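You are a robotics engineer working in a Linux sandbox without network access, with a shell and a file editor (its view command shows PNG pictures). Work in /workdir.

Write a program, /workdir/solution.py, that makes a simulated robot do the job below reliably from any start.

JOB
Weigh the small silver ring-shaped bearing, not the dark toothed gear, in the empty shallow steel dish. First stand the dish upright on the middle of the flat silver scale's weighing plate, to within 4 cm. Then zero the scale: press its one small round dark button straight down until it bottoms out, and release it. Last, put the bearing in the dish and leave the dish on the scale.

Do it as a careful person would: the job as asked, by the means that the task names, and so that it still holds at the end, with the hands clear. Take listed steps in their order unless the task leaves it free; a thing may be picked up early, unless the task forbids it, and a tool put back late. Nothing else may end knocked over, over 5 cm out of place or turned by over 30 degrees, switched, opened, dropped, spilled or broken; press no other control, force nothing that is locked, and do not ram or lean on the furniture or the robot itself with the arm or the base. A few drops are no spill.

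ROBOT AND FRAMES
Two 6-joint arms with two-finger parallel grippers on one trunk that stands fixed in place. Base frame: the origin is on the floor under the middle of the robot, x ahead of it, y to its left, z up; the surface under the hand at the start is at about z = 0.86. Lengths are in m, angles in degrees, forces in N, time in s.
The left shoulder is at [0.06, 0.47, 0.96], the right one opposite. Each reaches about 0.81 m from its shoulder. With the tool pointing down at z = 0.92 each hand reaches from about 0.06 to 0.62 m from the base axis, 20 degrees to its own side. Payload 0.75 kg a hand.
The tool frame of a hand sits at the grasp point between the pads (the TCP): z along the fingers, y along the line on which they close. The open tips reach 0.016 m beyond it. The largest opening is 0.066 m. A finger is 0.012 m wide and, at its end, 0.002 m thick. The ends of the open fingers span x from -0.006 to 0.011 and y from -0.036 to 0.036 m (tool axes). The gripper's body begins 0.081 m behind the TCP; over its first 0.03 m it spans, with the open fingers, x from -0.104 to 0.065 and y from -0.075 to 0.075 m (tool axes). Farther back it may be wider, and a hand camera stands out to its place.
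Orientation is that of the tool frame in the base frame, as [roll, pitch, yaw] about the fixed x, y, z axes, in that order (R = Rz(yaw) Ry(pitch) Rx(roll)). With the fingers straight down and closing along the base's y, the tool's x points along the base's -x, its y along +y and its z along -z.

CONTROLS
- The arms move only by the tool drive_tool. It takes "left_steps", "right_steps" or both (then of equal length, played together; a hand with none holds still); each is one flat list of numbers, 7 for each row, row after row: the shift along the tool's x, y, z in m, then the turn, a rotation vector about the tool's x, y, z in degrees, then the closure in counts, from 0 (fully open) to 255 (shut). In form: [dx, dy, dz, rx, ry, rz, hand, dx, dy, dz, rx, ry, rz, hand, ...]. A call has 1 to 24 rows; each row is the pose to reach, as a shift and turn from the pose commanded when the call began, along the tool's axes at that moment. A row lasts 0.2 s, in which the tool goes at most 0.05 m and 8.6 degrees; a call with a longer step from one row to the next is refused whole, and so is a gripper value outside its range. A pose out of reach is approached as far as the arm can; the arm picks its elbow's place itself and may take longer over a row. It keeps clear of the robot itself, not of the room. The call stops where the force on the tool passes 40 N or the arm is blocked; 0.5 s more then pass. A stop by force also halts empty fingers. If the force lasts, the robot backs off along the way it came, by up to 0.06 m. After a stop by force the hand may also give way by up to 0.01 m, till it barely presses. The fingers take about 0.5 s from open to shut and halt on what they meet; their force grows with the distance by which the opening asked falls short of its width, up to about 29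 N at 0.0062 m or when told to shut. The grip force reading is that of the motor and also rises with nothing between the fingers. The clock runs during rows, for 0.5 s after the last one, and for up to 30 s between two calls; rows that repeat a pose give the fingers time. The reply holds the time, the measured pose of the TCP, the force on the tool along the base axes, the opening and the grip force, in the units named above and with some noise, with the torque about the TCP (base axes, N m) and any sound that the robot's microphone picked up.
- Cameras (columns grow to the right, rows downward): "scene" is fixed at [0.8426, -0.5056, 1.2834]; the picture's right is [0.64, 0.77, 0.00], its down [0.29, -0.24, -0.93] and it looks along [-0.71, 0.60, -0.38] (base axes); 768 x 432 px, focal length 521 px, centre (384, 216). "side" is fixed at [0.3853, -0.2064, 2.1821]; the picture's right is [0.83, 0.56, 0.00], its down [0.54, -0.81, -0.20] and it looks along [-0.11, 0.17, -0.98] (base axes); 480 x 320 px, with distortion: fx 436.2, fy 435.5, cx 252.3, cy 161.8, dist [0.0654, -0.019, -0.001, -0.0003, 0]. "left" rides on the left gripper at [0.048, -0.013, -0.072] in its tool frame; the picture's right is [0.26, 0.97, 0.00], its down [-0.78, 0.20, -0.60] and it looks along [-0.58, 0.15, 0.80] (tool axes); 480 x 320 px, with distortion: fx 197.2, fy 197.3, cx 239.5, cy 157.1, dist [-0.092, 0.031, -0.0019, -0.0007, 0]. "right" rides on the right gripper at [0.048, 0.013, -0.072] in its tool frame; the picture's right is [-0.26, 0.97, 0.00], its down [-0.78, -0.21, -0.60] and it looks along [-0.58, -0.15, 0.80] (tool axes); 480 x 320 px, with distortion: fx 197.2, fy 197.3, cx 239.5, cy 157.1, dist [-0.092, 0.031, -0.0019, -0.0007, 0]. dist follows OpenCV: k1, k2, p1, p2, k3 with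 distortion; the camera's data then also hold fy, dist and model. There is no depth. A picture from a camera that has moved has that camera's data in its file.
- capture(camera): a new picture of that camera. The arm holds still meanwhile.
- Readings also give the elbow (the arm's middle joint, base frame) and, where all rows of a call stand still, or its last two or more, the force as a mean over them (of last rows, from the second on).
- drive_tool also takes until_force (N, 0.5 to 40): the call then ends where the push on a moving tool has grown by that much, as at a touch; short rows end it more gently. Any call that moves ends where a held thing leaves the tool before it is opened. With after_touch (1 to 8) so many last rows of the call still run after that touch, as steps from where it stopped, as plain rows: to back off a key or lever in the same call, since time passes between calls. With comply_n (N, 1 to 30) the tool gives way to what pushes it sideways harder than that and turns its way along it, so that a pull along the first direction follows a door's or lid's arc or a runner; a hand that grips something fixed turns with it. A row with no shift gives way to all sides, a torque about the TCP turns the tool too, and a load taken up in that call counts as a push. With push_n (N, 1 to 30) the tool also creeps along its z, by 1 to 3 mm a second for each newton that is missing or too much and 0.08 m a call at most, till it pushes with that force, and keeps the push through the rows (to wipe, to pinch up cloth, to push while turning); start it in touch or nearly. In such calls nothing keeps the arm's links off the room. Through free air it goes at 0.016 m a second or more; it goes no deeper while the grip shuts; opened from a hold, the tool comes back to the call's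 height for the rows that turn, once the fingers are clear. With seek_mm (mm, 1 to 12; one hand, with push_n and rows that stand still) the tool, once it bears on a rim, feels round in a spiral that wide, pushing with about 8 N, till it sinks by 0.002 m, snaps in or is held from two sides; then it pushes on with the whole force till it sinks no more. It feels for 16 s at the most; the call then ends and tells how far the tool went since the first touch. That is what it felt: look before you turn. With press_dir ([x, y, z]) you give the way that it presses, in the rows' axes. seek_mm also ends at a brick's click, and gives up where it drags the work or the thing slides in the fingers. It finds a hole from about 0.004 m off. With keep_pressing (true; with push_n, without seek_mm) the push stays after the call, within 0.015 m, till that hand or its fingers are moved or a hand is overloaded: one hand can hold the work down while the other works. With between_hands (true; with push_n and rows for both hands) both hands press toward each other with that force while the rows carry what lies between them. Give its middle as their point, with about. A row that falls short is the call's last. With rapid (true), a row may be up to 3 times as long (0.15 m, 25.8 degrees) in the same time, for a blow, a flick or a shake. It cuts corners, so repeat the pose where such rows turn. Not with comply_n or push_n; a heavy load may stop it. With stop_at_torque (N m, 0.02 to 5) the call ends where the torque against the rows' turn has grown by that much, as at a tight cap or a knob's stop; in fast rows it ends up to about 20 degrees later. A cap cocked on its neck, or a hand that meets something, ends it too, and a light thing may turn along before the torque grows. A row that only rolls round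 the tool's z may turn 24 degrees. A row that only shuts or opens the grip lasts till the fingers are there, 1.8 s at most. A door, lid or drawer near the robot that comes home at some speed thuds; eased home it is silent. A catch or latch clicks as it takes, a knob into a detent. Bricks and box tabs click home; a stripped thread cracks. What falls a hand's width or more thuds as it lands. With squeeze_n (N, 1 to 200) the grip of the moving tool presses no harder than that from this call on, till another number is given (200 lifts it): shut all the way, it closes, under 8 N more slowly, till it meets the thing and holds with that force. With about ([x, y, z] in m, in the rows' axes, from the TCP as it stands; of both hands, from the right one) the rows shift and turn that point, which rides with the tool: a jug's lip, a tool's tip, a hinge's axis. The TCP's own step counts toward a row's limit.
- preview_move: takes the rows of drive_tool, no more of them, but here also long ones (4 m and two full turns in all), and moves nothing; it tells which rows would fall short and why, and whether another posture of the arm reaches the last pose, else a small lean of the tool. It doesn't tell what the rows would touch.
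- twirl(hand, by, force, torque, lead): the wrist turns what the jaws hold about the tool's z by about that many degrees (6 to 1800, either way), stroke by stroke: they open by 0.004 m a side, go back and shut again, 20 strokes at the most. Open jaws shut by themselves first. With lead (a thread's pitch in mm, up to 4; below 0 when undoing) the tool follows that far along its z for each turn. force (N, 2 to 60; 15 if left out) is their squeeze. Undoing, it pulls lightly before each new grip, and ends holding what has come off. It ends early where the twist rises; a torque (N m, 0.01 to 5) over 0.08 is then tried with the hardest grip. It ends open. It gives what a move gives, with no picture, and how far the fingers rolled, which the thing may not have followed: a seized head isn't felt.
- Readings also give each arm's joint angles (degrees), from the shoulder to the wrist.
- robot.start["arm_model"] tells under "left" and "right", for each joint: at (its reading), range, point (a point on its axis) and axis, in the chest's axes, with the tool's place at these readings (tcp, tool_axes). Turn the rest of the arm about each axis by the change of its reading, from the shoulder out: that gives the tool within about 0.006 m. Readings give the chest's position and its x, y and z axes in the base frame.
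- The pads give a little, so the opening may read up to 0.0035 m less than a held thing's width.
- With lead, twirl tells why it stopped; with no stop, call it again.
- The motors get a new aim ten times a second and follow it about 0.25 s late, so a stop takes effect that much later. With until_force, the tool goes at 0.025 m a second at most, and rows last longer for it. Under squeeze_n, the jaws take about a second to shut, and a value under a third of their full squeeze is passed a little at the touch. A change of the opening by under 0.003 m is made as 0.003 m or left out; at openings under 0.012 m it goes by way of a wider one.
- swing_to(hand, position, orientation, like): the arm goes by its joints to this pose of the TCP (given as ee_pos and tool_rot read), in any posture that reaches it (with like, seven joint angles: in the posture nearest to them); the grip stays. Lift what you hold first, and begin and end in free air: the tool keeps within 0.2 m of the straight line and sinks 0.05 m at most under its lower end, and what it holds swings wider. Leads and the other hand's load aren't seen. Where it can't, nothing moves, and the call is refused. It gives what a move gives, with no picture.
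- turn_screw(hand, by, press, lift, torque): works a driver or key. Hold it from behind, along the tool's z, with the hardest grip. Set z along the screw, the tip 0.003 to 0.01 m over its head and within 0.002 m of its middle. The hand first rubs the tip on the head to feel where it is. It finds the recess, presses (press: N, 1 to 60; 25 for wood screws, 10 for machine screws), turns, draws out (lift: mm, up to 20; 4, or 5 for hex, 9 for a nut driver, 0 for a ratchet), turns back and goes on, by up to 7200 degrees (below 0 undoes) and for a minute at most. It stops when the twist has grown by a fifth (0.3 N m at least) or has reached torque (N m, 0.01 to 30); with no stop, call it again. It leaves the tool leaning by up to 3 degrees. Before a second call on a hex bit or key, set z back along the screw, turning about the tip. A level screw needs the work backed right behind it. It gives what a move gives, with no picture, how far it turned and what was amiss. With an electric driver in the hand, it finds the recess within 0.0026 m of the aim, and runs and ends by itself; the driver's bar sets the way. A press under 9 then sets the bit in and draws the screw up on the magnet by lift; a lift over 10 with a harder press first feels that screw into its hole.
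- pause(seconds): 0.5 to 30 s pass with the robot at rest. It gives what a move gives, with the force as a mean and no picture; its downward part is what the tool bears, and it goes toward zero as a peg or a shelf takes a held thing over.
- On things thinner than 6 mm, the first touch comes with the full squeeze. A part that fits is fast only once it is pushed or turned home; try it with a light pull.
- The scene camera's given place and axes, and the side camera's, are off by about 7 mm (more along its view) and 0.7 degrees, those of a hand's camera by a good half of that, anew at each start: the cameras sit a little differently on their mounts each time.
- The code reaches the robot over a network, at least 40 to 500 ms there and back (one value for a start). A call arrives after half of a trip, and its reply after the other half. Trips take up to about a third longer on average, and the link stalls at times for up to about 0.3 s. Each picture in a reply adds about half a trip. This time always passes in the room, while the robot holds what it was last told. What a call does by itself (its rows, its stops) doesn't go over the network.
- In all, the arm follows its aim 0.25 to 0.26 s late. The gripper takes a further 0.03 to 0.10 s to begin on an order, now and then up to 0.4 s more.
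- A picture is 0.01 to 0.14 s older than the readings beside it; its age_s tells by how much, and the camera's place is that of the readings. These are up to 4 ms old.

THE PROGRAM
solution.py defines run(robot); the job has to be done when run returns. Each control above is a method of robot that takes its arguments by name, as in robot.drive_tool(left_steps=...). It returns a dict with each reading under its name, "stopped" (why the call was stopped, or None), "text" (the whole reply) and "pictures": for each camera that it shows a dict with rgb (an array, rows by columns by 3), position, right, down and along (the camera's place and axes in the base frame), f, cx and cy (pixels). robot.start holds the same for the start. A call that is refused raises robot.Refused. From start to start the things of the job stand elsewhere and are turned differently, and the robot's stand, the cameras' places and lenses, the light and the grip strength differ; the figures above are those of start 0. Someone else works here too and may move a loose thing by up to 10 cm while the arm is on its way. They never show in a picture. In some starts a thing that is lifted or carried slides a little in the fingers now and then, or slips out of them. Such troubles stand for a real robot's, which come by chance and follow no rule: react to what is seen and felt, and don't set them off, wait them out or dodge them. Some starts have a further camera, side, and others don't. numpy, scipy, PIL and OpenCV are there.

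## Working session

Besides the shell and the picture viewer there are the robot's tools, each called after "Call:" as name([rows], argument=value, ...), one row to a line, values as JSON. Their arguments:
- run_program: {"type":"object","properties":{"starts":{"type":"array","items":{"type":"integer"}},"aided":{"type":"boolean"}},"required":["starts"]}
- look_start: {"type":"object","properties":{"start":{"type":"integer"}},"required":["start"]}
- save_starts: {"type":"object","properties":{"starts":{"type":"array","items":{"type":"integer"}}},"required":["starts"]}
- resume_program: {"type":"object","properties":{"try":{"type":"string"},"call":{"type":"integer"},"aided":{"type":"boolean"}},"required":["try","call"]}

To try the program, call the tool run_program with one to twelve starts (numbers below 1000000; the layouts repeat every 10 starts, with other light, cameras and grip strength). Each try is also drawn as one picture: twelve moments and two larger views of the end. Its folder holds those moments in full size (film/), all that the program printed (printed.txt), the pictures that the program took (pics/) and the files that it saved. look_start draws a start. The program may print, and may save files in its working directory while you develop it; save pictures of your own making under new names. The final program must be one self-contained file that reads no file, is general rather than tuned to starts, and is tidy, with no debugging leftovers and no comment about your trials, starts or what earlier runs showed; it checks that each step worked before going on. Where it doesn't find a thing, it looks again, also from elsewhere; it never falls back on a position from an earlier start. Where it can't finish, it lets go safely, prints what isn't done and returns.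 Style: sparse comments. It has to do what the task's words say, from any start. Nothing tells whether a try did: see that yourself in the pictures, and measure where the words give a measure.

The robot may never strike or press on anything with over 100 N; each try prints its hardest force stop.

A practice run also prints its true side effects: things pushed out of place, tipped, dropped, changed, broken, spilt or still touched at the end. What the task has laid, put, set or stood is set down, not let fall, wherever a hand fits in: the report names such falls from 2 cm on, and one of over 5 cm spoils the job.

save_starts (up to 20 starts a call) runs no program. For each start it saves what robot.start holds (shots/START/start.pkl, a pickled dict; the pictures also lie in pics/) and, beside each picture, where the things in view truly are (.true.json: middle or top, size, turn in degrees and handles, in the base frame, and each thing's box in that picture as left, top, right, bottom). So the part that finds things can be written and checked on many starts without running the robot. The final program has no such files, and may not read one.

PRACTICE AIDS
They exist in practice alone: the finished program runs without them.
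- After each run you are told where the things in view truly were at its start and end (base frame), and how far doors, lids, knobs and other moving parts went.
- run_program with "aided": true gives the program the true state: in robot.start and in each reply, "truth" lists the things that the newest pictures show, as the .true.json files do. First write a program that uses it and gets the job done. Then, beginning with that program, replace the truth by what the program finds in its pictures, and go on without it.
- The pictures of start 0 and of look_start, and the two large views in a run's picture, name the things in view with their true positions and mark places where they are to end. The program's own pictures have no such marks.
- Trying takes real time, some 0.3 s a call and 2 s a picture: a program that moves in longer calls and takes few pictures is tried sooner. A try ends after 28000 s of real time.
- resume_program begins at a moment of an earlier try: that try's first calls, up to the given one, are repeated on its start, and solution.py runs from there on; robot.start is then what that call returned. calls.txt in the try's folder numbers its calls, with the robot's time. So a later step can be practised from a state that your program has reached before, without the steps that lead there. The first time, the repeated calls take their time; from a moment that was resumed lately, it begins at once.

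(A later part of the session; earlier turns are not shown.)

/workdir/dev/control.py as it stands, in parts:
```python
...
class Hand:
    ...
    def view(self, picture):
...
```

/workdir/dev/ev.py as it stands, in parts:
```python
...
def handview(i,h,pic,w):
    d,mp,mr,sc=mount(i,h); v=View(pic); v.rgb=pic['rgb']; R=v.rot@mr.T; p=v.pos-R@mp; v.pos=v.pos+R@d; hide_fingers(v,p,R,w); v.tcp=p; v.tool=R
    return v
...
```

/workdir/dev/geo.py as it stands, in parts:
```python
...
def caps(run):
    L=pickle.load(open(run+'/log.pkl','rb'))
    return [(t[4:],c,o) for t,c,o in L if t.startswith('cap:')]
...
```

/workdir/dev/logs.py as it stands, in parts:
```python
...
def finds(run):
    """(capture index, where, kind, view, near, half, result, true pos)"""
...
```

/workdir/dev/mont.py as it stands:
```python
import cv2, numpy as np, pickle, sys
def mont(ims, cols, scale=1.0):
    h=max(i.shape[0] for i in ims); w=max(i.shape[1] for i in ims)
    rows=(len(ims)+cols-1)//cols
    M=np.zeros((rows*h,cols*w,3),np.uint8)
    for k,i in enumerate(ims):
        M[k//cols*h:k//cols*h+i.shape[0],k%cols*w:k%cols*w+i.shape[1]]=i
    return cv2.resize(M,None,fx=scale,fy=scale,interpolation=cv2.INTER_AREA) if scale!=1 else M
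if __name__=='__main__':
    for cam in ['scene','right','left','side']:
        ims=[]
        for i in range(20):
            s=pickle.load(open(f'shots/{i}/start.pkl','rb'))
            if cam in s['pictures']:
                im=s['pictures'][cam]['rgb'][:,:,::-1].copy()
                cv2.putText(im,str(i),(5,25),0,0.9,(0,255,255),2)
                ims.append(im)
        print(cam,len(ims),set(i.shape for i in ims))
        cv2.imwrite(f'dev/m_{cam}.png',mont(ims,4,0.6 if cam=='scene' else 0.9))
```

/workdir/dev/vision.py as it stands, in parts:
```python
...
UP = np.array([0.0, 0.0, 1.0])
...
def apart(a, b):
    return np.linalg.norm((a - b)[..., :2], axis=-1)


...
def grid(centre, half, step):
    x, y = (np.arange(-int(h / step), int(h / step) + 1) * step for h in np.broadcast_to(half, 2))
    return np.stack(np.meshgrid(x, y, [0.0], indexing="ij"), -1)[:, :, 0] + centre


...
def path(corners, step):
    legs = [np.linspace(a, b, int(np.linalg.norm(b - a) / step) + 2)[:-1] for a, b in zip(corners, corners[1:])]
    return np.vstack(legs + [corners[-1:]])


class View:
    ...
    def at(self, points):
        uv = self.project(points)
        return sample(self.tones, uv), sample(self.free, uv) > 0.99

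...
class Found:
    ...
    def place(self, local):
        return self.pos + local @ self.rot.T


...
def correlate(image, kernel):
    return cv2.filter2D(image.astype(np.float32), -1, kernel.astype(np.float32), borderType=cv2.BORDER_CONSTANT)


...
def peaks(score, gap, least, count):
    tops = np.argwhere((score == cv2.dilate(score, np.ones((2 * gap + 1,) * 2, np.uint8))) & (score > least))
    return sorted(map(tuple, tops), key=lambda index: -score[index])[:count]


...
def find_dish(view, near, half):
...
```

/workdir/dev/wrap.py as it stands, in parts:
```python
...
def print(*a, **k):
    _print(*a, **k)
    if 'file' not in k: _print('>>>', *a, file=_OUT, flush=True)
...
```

View /workdir/dev/v.png

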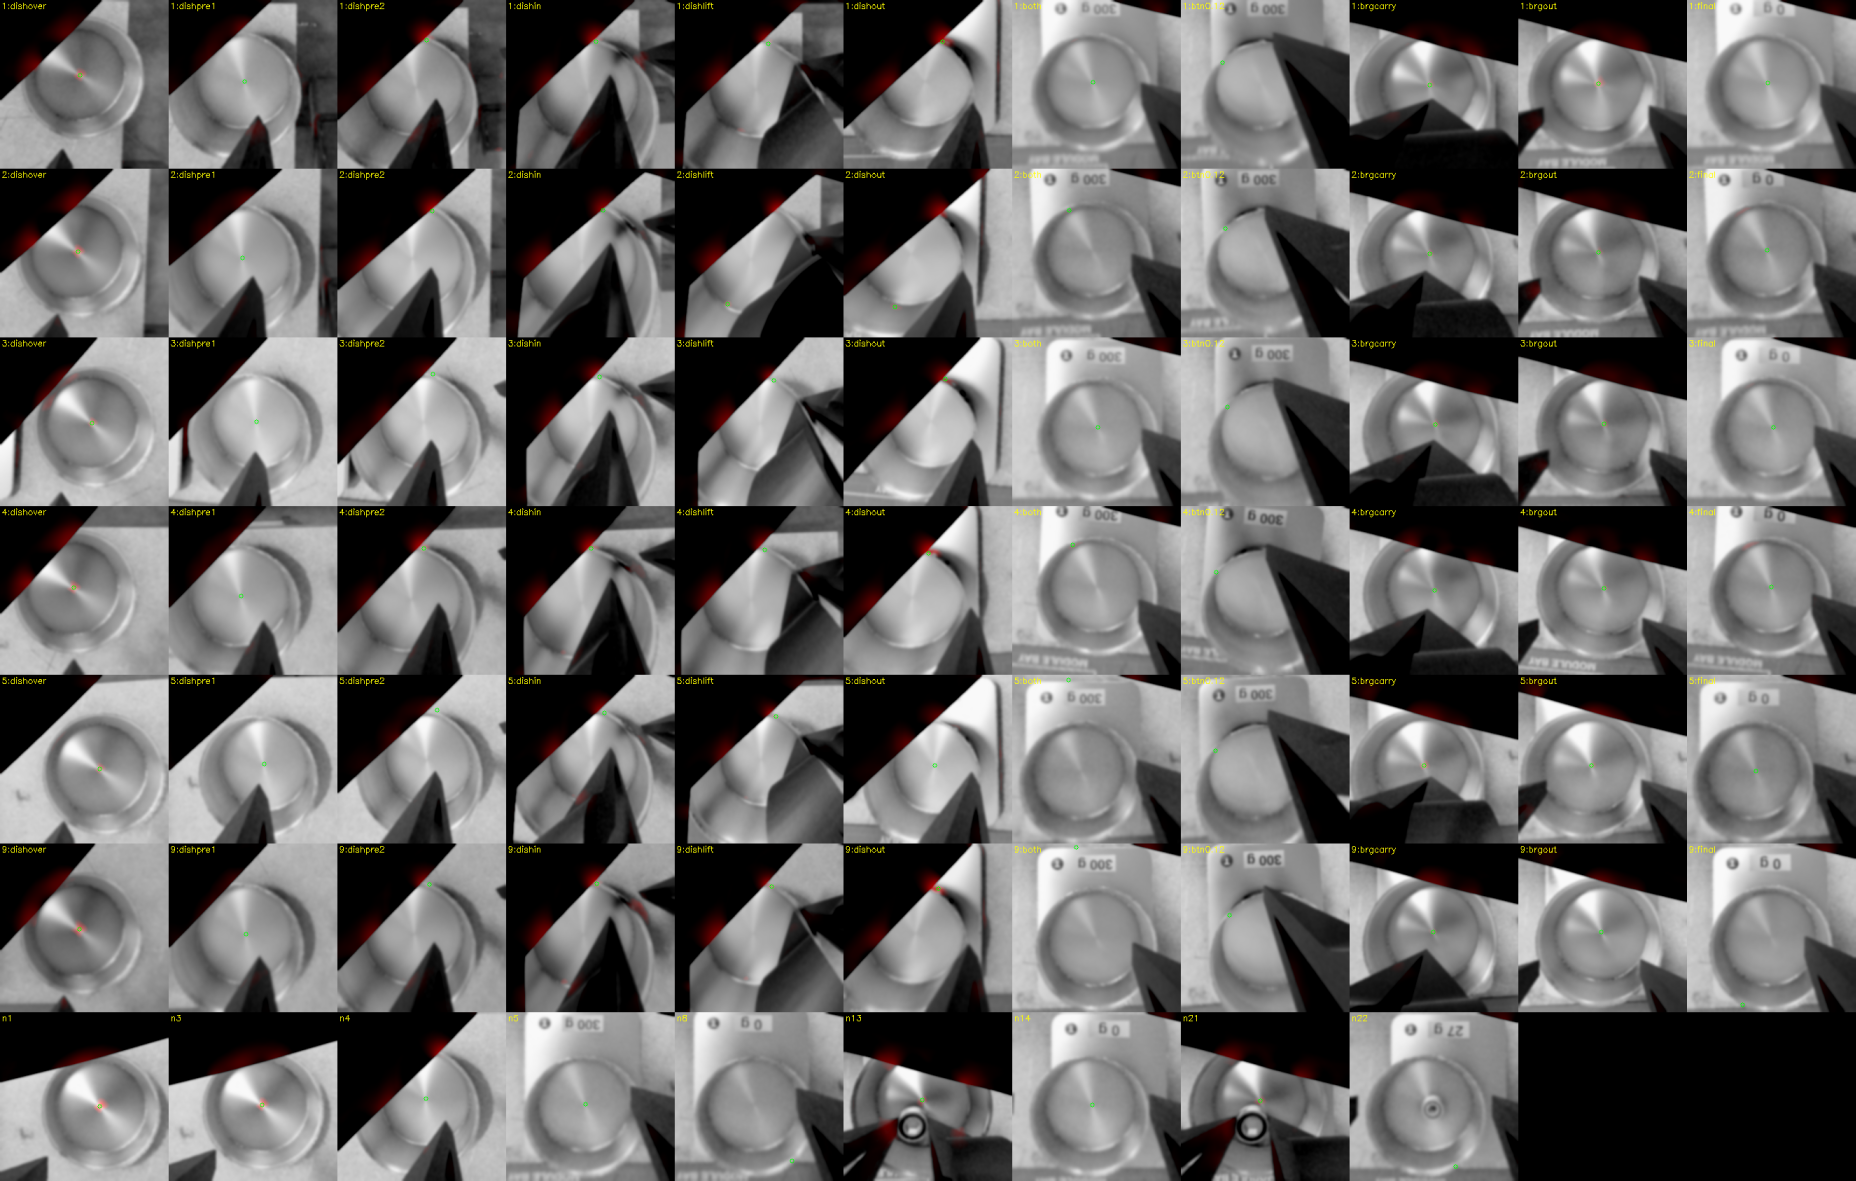

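```bash
cd /workdir; cat > dev/hub2.py <<'E'
import sys; sys.path.insert(0,'dev')
from logs import *
from scipy.optimize import minimize
S=pickle.load(open('dev/dish_old.pkl','rb'))
S+=[(f'n{n}',v,t) for n,w,k,v,near,half,r,t in finds('runs/005_start5') if k=='dish']
ims=[]
for tag,v,t in S:
    if not(tag.endswith('dishover') or tag in('n1','n3')): continue
    f=find_dish(v,t,0.05)
    row=[]
    for z in (0,-0.039):
        r=np.arange(0.045,0.082,0.00025); a=np.radians(np.arange(0,360,0.5))
        P=np.stack([r[:,None]*np.cos(a),r[:,None]*np.sin(a),z+0*r[:,None]*a],-1)
        tones,seen=v.at(f.place(P)); im=cv2.cvtColor(np.clip(tones[...,0]*1.2,0,255).astype(np.uint8),cv2.COLOR_GRAY2BGR)
        for k in (0.05,0.06,0.07,0.08): im[int((k-0.045)/0.00025),::12]=(0,0,255)
        row.append(im)
    ims.append(np.hstack(row))
cv2.imwrite('dev/v.png',mont(ims,1))
E
python dev/hub2.py
```

```text
(no output)
```

View /workdir/dev/v.png

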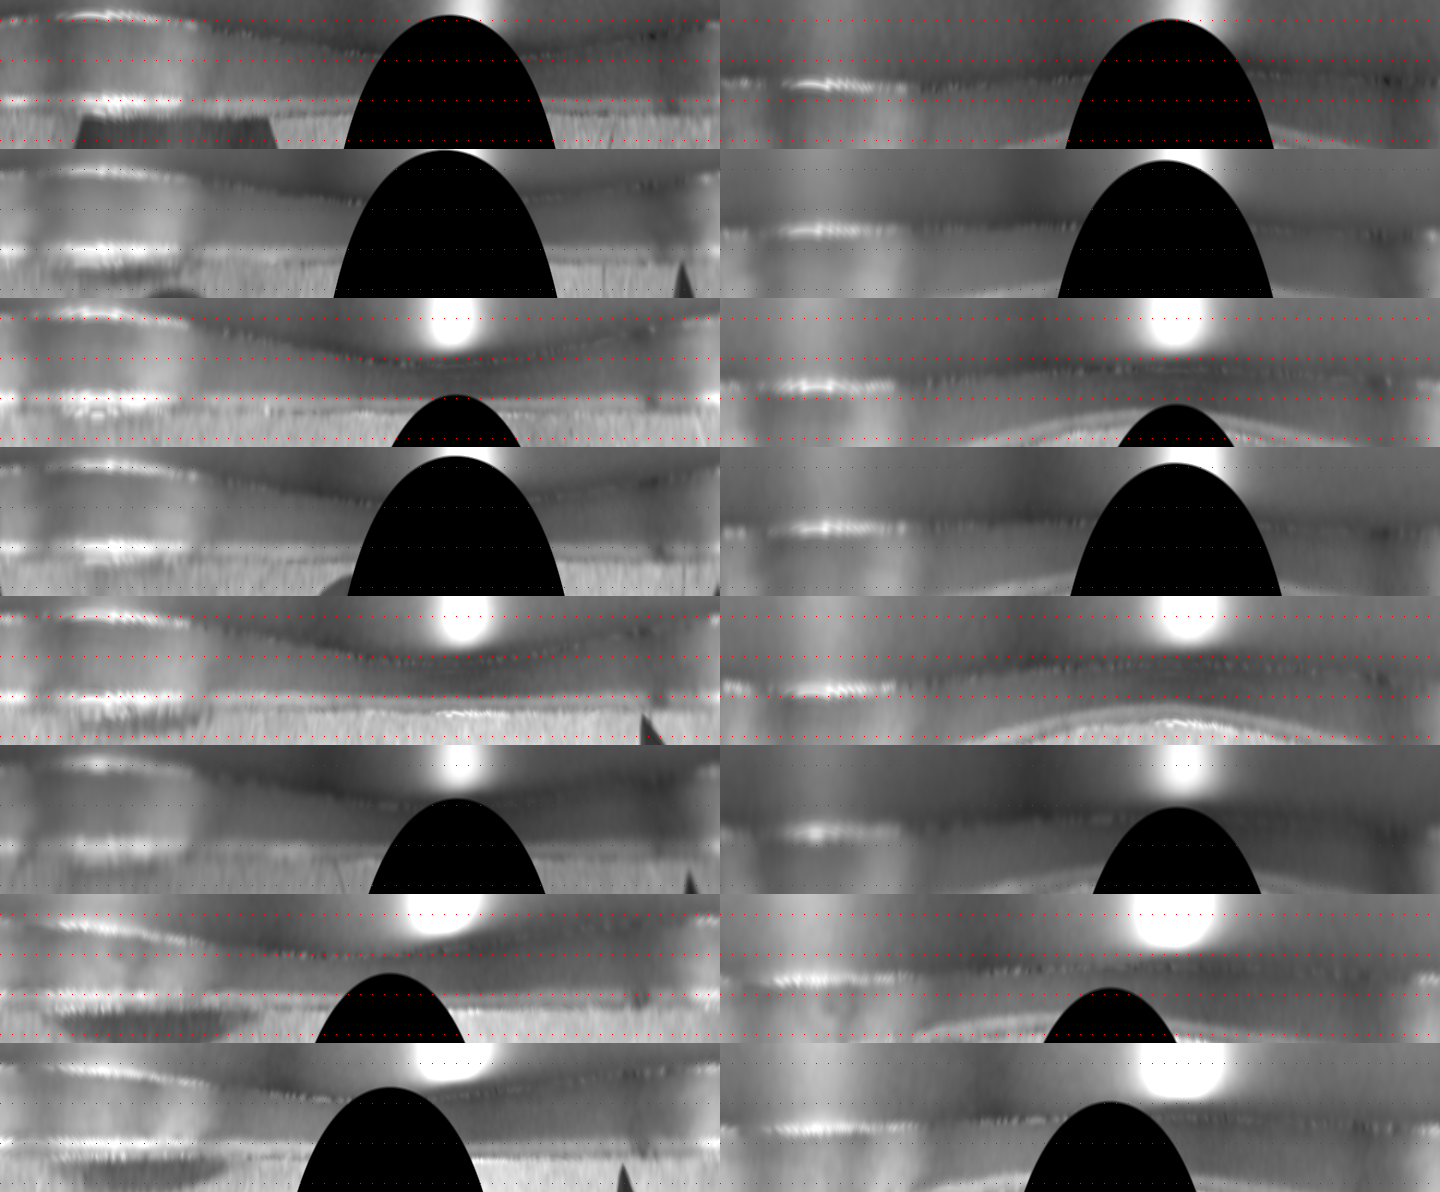

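```bash
cd /workdir; cat > dev/hub3.py <<'E'
import sys,time; sys.path.insert(0,'dev')
from logs import *
import ev
S=pickle.load(open('dev/dish_old.pkl','rb'))
S+=[(f'n{n}',v,t) for n,w,k,v,near,half,r,t in finds('runs/005_start5') if k=='dish']
def slopes(view, points):
    tones, seen = view.at(points)
    light = np.log(tones[..., 0] + 10)
    layers = cv2.GaussianBlur(np.dstack([light, tones[..., 1] / (tones[..., 0] + 25)]), (0, 0), 0.8)
    seen = cv2.erode(seen.astype(np.uint8), np.ones((5, 5), np.uint8))
    slope = seen[..., None] * (np.gradient(layers, axis=0) + 1j * np.gradient(layers, axis=1))
    steel = seen * (tones[..., 1] < 0.3 * tones[..., 0] + 8) * (tones[..., 2] < 12) * (tones[..., 0] > 45)
    return slope[..., 0], slope[..., 1], steel, seen
def cues(view, centres, step):
    spokes = grid(0, 0.08, step) @ [1, 1j, 0]
    r, out = np.abs(spokes), np.exp(1j * np.angle(spokes))
    def mean(field, seen, weight, way=1+0j):
        weight = weight / weight.sum(); k = weight * way
        return (correlate(field.real, k.real) + correlate(field.imag, k.imag)) / np.maximum(correlate(seen, weight), 0.6)
    ring = lambda radius: np.exp(-0.5 * ((r - radius) / 0.0015) ** 2)
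    soft = lambda s, k: s / np.hypot(np.abs(s), k)
    light, warm, steel, seen = slopes(view, centres)
    A = mean(soft(light, 0.03), seen, ring(0.0685), out)
    B = mean(soft(warm, 0.03), seen, ring(0.074), out)
    B2 = mean(soft(light, 0.03) ** 2, seen, ring(0.074), out ** 2)
    I = mean(steel, seen, r < 0.065)
    light, warm, steel, seen = slopes(view, centres - 0.036 * UP)
    C = mean(soft(light, 0.02) ** 2, seen, ring(0.0635), out ** 2)
    D = mean(soft(light, 0.008) ** 2, seen, (r < 0.042) / np.maximum(r, 0.008), -out ** 2)
    return np.array([A, B, B2, C, D, I])
def search(v,t,half,zs,step=0.0015):
    out=[]
    for z in zs:
        P=grid(t+z*UP,half+0.08,step); c=cues(v,P,step); sc=c[:5].sum(0)*np.minimum(1,c[5]/0.85)**2
        ok=np.all(np.abs(P[...,:2]-t[:2])<=half,-1); sc=sc*ok
        for i in peaks(sc,8,-1,4): out.append((sc[i],P[i],c[(slice(None),)+i]))
    return sorted(out,key=lambda x:-x[0])
if __name__=='__main__':
    for tag,v,t in S:
        if tag[0] not in '245n': continue
        o=search(v,t,0.07,np.arange(-0.012,0.0121,0.004)); b=o[0]; nx=next(x for x in o if apart(x[1],b[1])>0.02)
        print('%-11s'%tag,'%.2f'%b[0],((b[1]-t)*1000).round(0),b[2].round(2),'next %.2f'%nx[0])
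    for i in (1,2,3,4,5,9):
        for t,h,o in ev.caps(f'runs/004_start{i}'):
            if t in('lscale','brg0.14'):
                v=ev.handview(i,h,o['pictures'][h],0.066); b=search(v,np.array([0.38,-0.15 if t=='lscale' else -0.35,0.91]),0.1,np.arange(-0.012,0.0121,0.004))[0]; print('bare',i,t,'%.2f'%b[0],b[1],b[2].round(2))
E
time python dev/hub3.py
```

```text
2:dishover  3.38 [ -5. -11.   4.] [0.73 0.93 0.5  0.68 0.54 1.  ] next 0.50
2:dishpre1  2.34 [-8. -6. 12.] [0.3  0.69 0.45 0.61 0.29 1.  ] next 0.25
2:dishpre2  1.78 [ 3.  0. -8.] [0.29 0.45 0.41 0.56 0.07 0.86] next 0.36
2:dishin    0.52 [  8.   8. -12.] [0.16 0.33 0.33 0.31 0.   0.58] next 0.18
2:dishlift  0.27 [ -6.  -6. -12.] [0.1  0.09 0.02 0.24 0.14 0.57] next 0.11
2:dishout   1.15 [ 2. 21. -4.] [ 0.45  0.02  0.34  0.4  -0.06  0.91] next 0.83
2:both      2.28 [-6. -6. -4.] [ 0.82 -0.01  0.61  0.55  0.31  1.  ] next 0.60
2:btn0.12   1.57 [ -8.  -9. -12.] [ 0.6   0.22  0.34  0.44 -0.03  1.  ] next 1.18
2:brgcarry  2.24 [ 0. -6.  0.] [0.44 0.41 0.39 0.57 0.43 0.94] next 0.29
2:brgout    2.59 [-3. -6.  0.] [0.69 0.24 0.66 0.6  0.41 1.  ] next 0.36
2:final     2.48 [-6. -6. -4.] [0.83 0.03 0.66 0.59 0.37 1.  ] next 0.54
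4:dishover  3.38 [ -6. -16.   4.] [0.77 0.95 0.52 0.61 0.54 1.  ] next 0.43
4:dishpre1  2.47 [ -6. -11.  12.] [0.23 0.81 0.53 0.58 0.32 1.  ] next 0.46
4:dishpre2  1.86 [ 2. -5.  0.] [0.37 0.47 0.3  0.56 0.15 0.91] next 0.48
4:dishin    0.77 [  2.  15. -12.] [ 0.39  0.12  0.17  0.35 -0.03  0.74] next 0.13
4:dishlift  0.63 [  3.  -8. -12.] [ 0.07  0.13 -0.01  0.29  0.14  0.87] next 0.39
4:dishout   1.14 [  6. -18.   0.] [0.14 0.04 0.18 0.51 0.28 1.  ] next 1.00
4:both      2.37 [-8.  0. -4.] [ 0.76 -0.06  0.71  0.6   0.36  1.  ] next 0.54
4:btn0.12   1.63 [-12. -10.  -4.] [0.68 0.15 0.29 0.42 0.09 0.99] next 1.14
4:brgcarry  2.30 [-3.  2.  0.] [0.44 0.49 0.38 0.6  0.39 0.97] next 0.30
4:brgout    2.64 [-8.  2.  0.] [0.69 0.35 0.57 0.64 0.38 1.  ] next 0.40
4:final     2.39 [-8. -2. -4.] [ 0.83 -0.04  0.67  0.57  0.36  1.  ] next 0.54
5:dishover  3.22 [12. 18.  4.] [0.77 0.94 0.59 0.41 0.5  1.  ] next 0.36
5:dishpre1  2.76 [  8.  14. -12.] [0.43 0.83 0.68 0.48 0.35 1.  ] next 2.04
5:dishpre2  2.49 [  5.   8. -12.] [0.17 0.76 0.63 0.62 0.31 1.  ] next 1.41
5:dishin    1.08 [  2.   3. -12.] [0.2  0.48 0.35 0.47 0.14 0.69] next 0.11
5:dishlift  0.51 [  5.   0. -12.] [ 0.08 -0.08  0.19  0.24  0.19  0.77] next 0.37
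5:dishout   1.32 [ 5. 30.  0.] [ 0.2   0.16  0.48  0.52 -0.04  0.98] next 1.30
5:both      2.35 [  9. -21.   4.] [0.83 0.14 0.5  0.61 0.26 1.  ] next 0.66
5:btn0.12   1.74 [ 23. -15. -12.] [0.37 0.19 0.46 0.69 0.03 1.  ] next 1.58
5:brgcarry  2.47 [  9. -12.   0.] [0.48 0.33 0.44 0.71 0.51 0.89] next 0.50
5:brgout    2.61 [  8. -15.   0.] [0.77 0.19 0.58 0.61 0.45 1.  ] next 0.68
5:final     2.41 [ 12. -21.   0.] [0.78 0.12 0.62 0.58 0.31 1.  ] next 0.63
n1          3.44 [14. 22. -4.] [0.69 0.93 0.69 0.46 0.67 1.  ] next 0.49
n3          3.39 [12. 14. -4.] [0.67 0.91 0.64 0.56 0.61 1.  ] next 0.38
n4          2.25 [ 3.  6. -8.] [0.18 0.68 0.49 0.47 0.43 0.96] next 0.24
n5          2.17 [ 6. -9.  0.] [0.79 0.09 0.48 0.49 0.32 1.  ] next 0.65
n8          1.98 [ 6. -8.  0.] [ 0.74 -0.04  0.54  0.5   0.24  1.  ] next 0.68
n13         1.50 [  8.  -9. -12.] [0.31 0.05 0.26 0.45 0.45 0.84] next 0.24
n14         2.43 [ 6. -6.  0.] [0.7  0.31 0.59 0.48 0.34 1.  ] next 0.62
n21         1.68 [ 6. -6. -4.] [0.07 0.31 0.31 0.57 0.42 0.9 ] next 0.26
n22         2.13 [ 6. -6.  0.] [0.67 0.25 0.64 0.47 0.1  1.  ] next 0.57
bare 1 lscale 0.98 [ 0.287  -0.0795  0.922 ] [ 0.13  0.32  0.32  0.23 -0.02  0.87]
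bare 1 brg0.14 0.01 [ 0.287  -0.2585  0.922 ] [ 0.09 -0.02  0.03  0.13  0.11  0.17]
bare 2 lscale 0.59 [ 0.3035 -0.135   0.898 ] [0.09 0.17 0.2  0.28 0.09 0.72]
bare 2 brg0.14 0.07 [ 0.281  -0.2585  0.922 ] [0.28 0.05 0.02 0.01 0.05 0.35]
bare 3 lscale 1.00 [ 0.362  -0.0675  0.898 ] [0.07 0.28 0.23 0.37 0.05 0.91]
bare 3 brg0.14 0.00 [ 0.3485 -0.251   0.922 ] [ 0.09  0.01 -0.04  0.12  0.08  0.11]
bare 4 lscale 0.36 [ 0.4355 -0.0885  0.898 ] [ 0.05  0.12  0.14  0.25 -0.01  0.69]
bare 4 brg0.14 0.00 [ 0.281 -0.431  0.906] [ 0.02  0.07 -0.    0.02 -0.04  0.15]
bare 5 lscale 0.94 [ 0.3455 -0.054   0.902 ] [0.1  0.25 0.19 0.33 0.07 0.86]
bare 5 brg0.14 0.02 [ 0.3125 -0.2525  0.922 ] [ 0.23 -0.05  0.07  0.03 -0.05  0.22]
bare 9 lscale 0.67 [ 0.4265 -0.084   0.914 ] [0.03 0.2  0.19 0.2  0.04 0.85]
bare 9 brg0.14 0.04 [ 0.2825 -0.4175  0.898 ] [-0.    0.11 -0.01 -0.    0.15  0.35]
real	0m40.324s
user	0m39.249s
sys	0m0.465s
```

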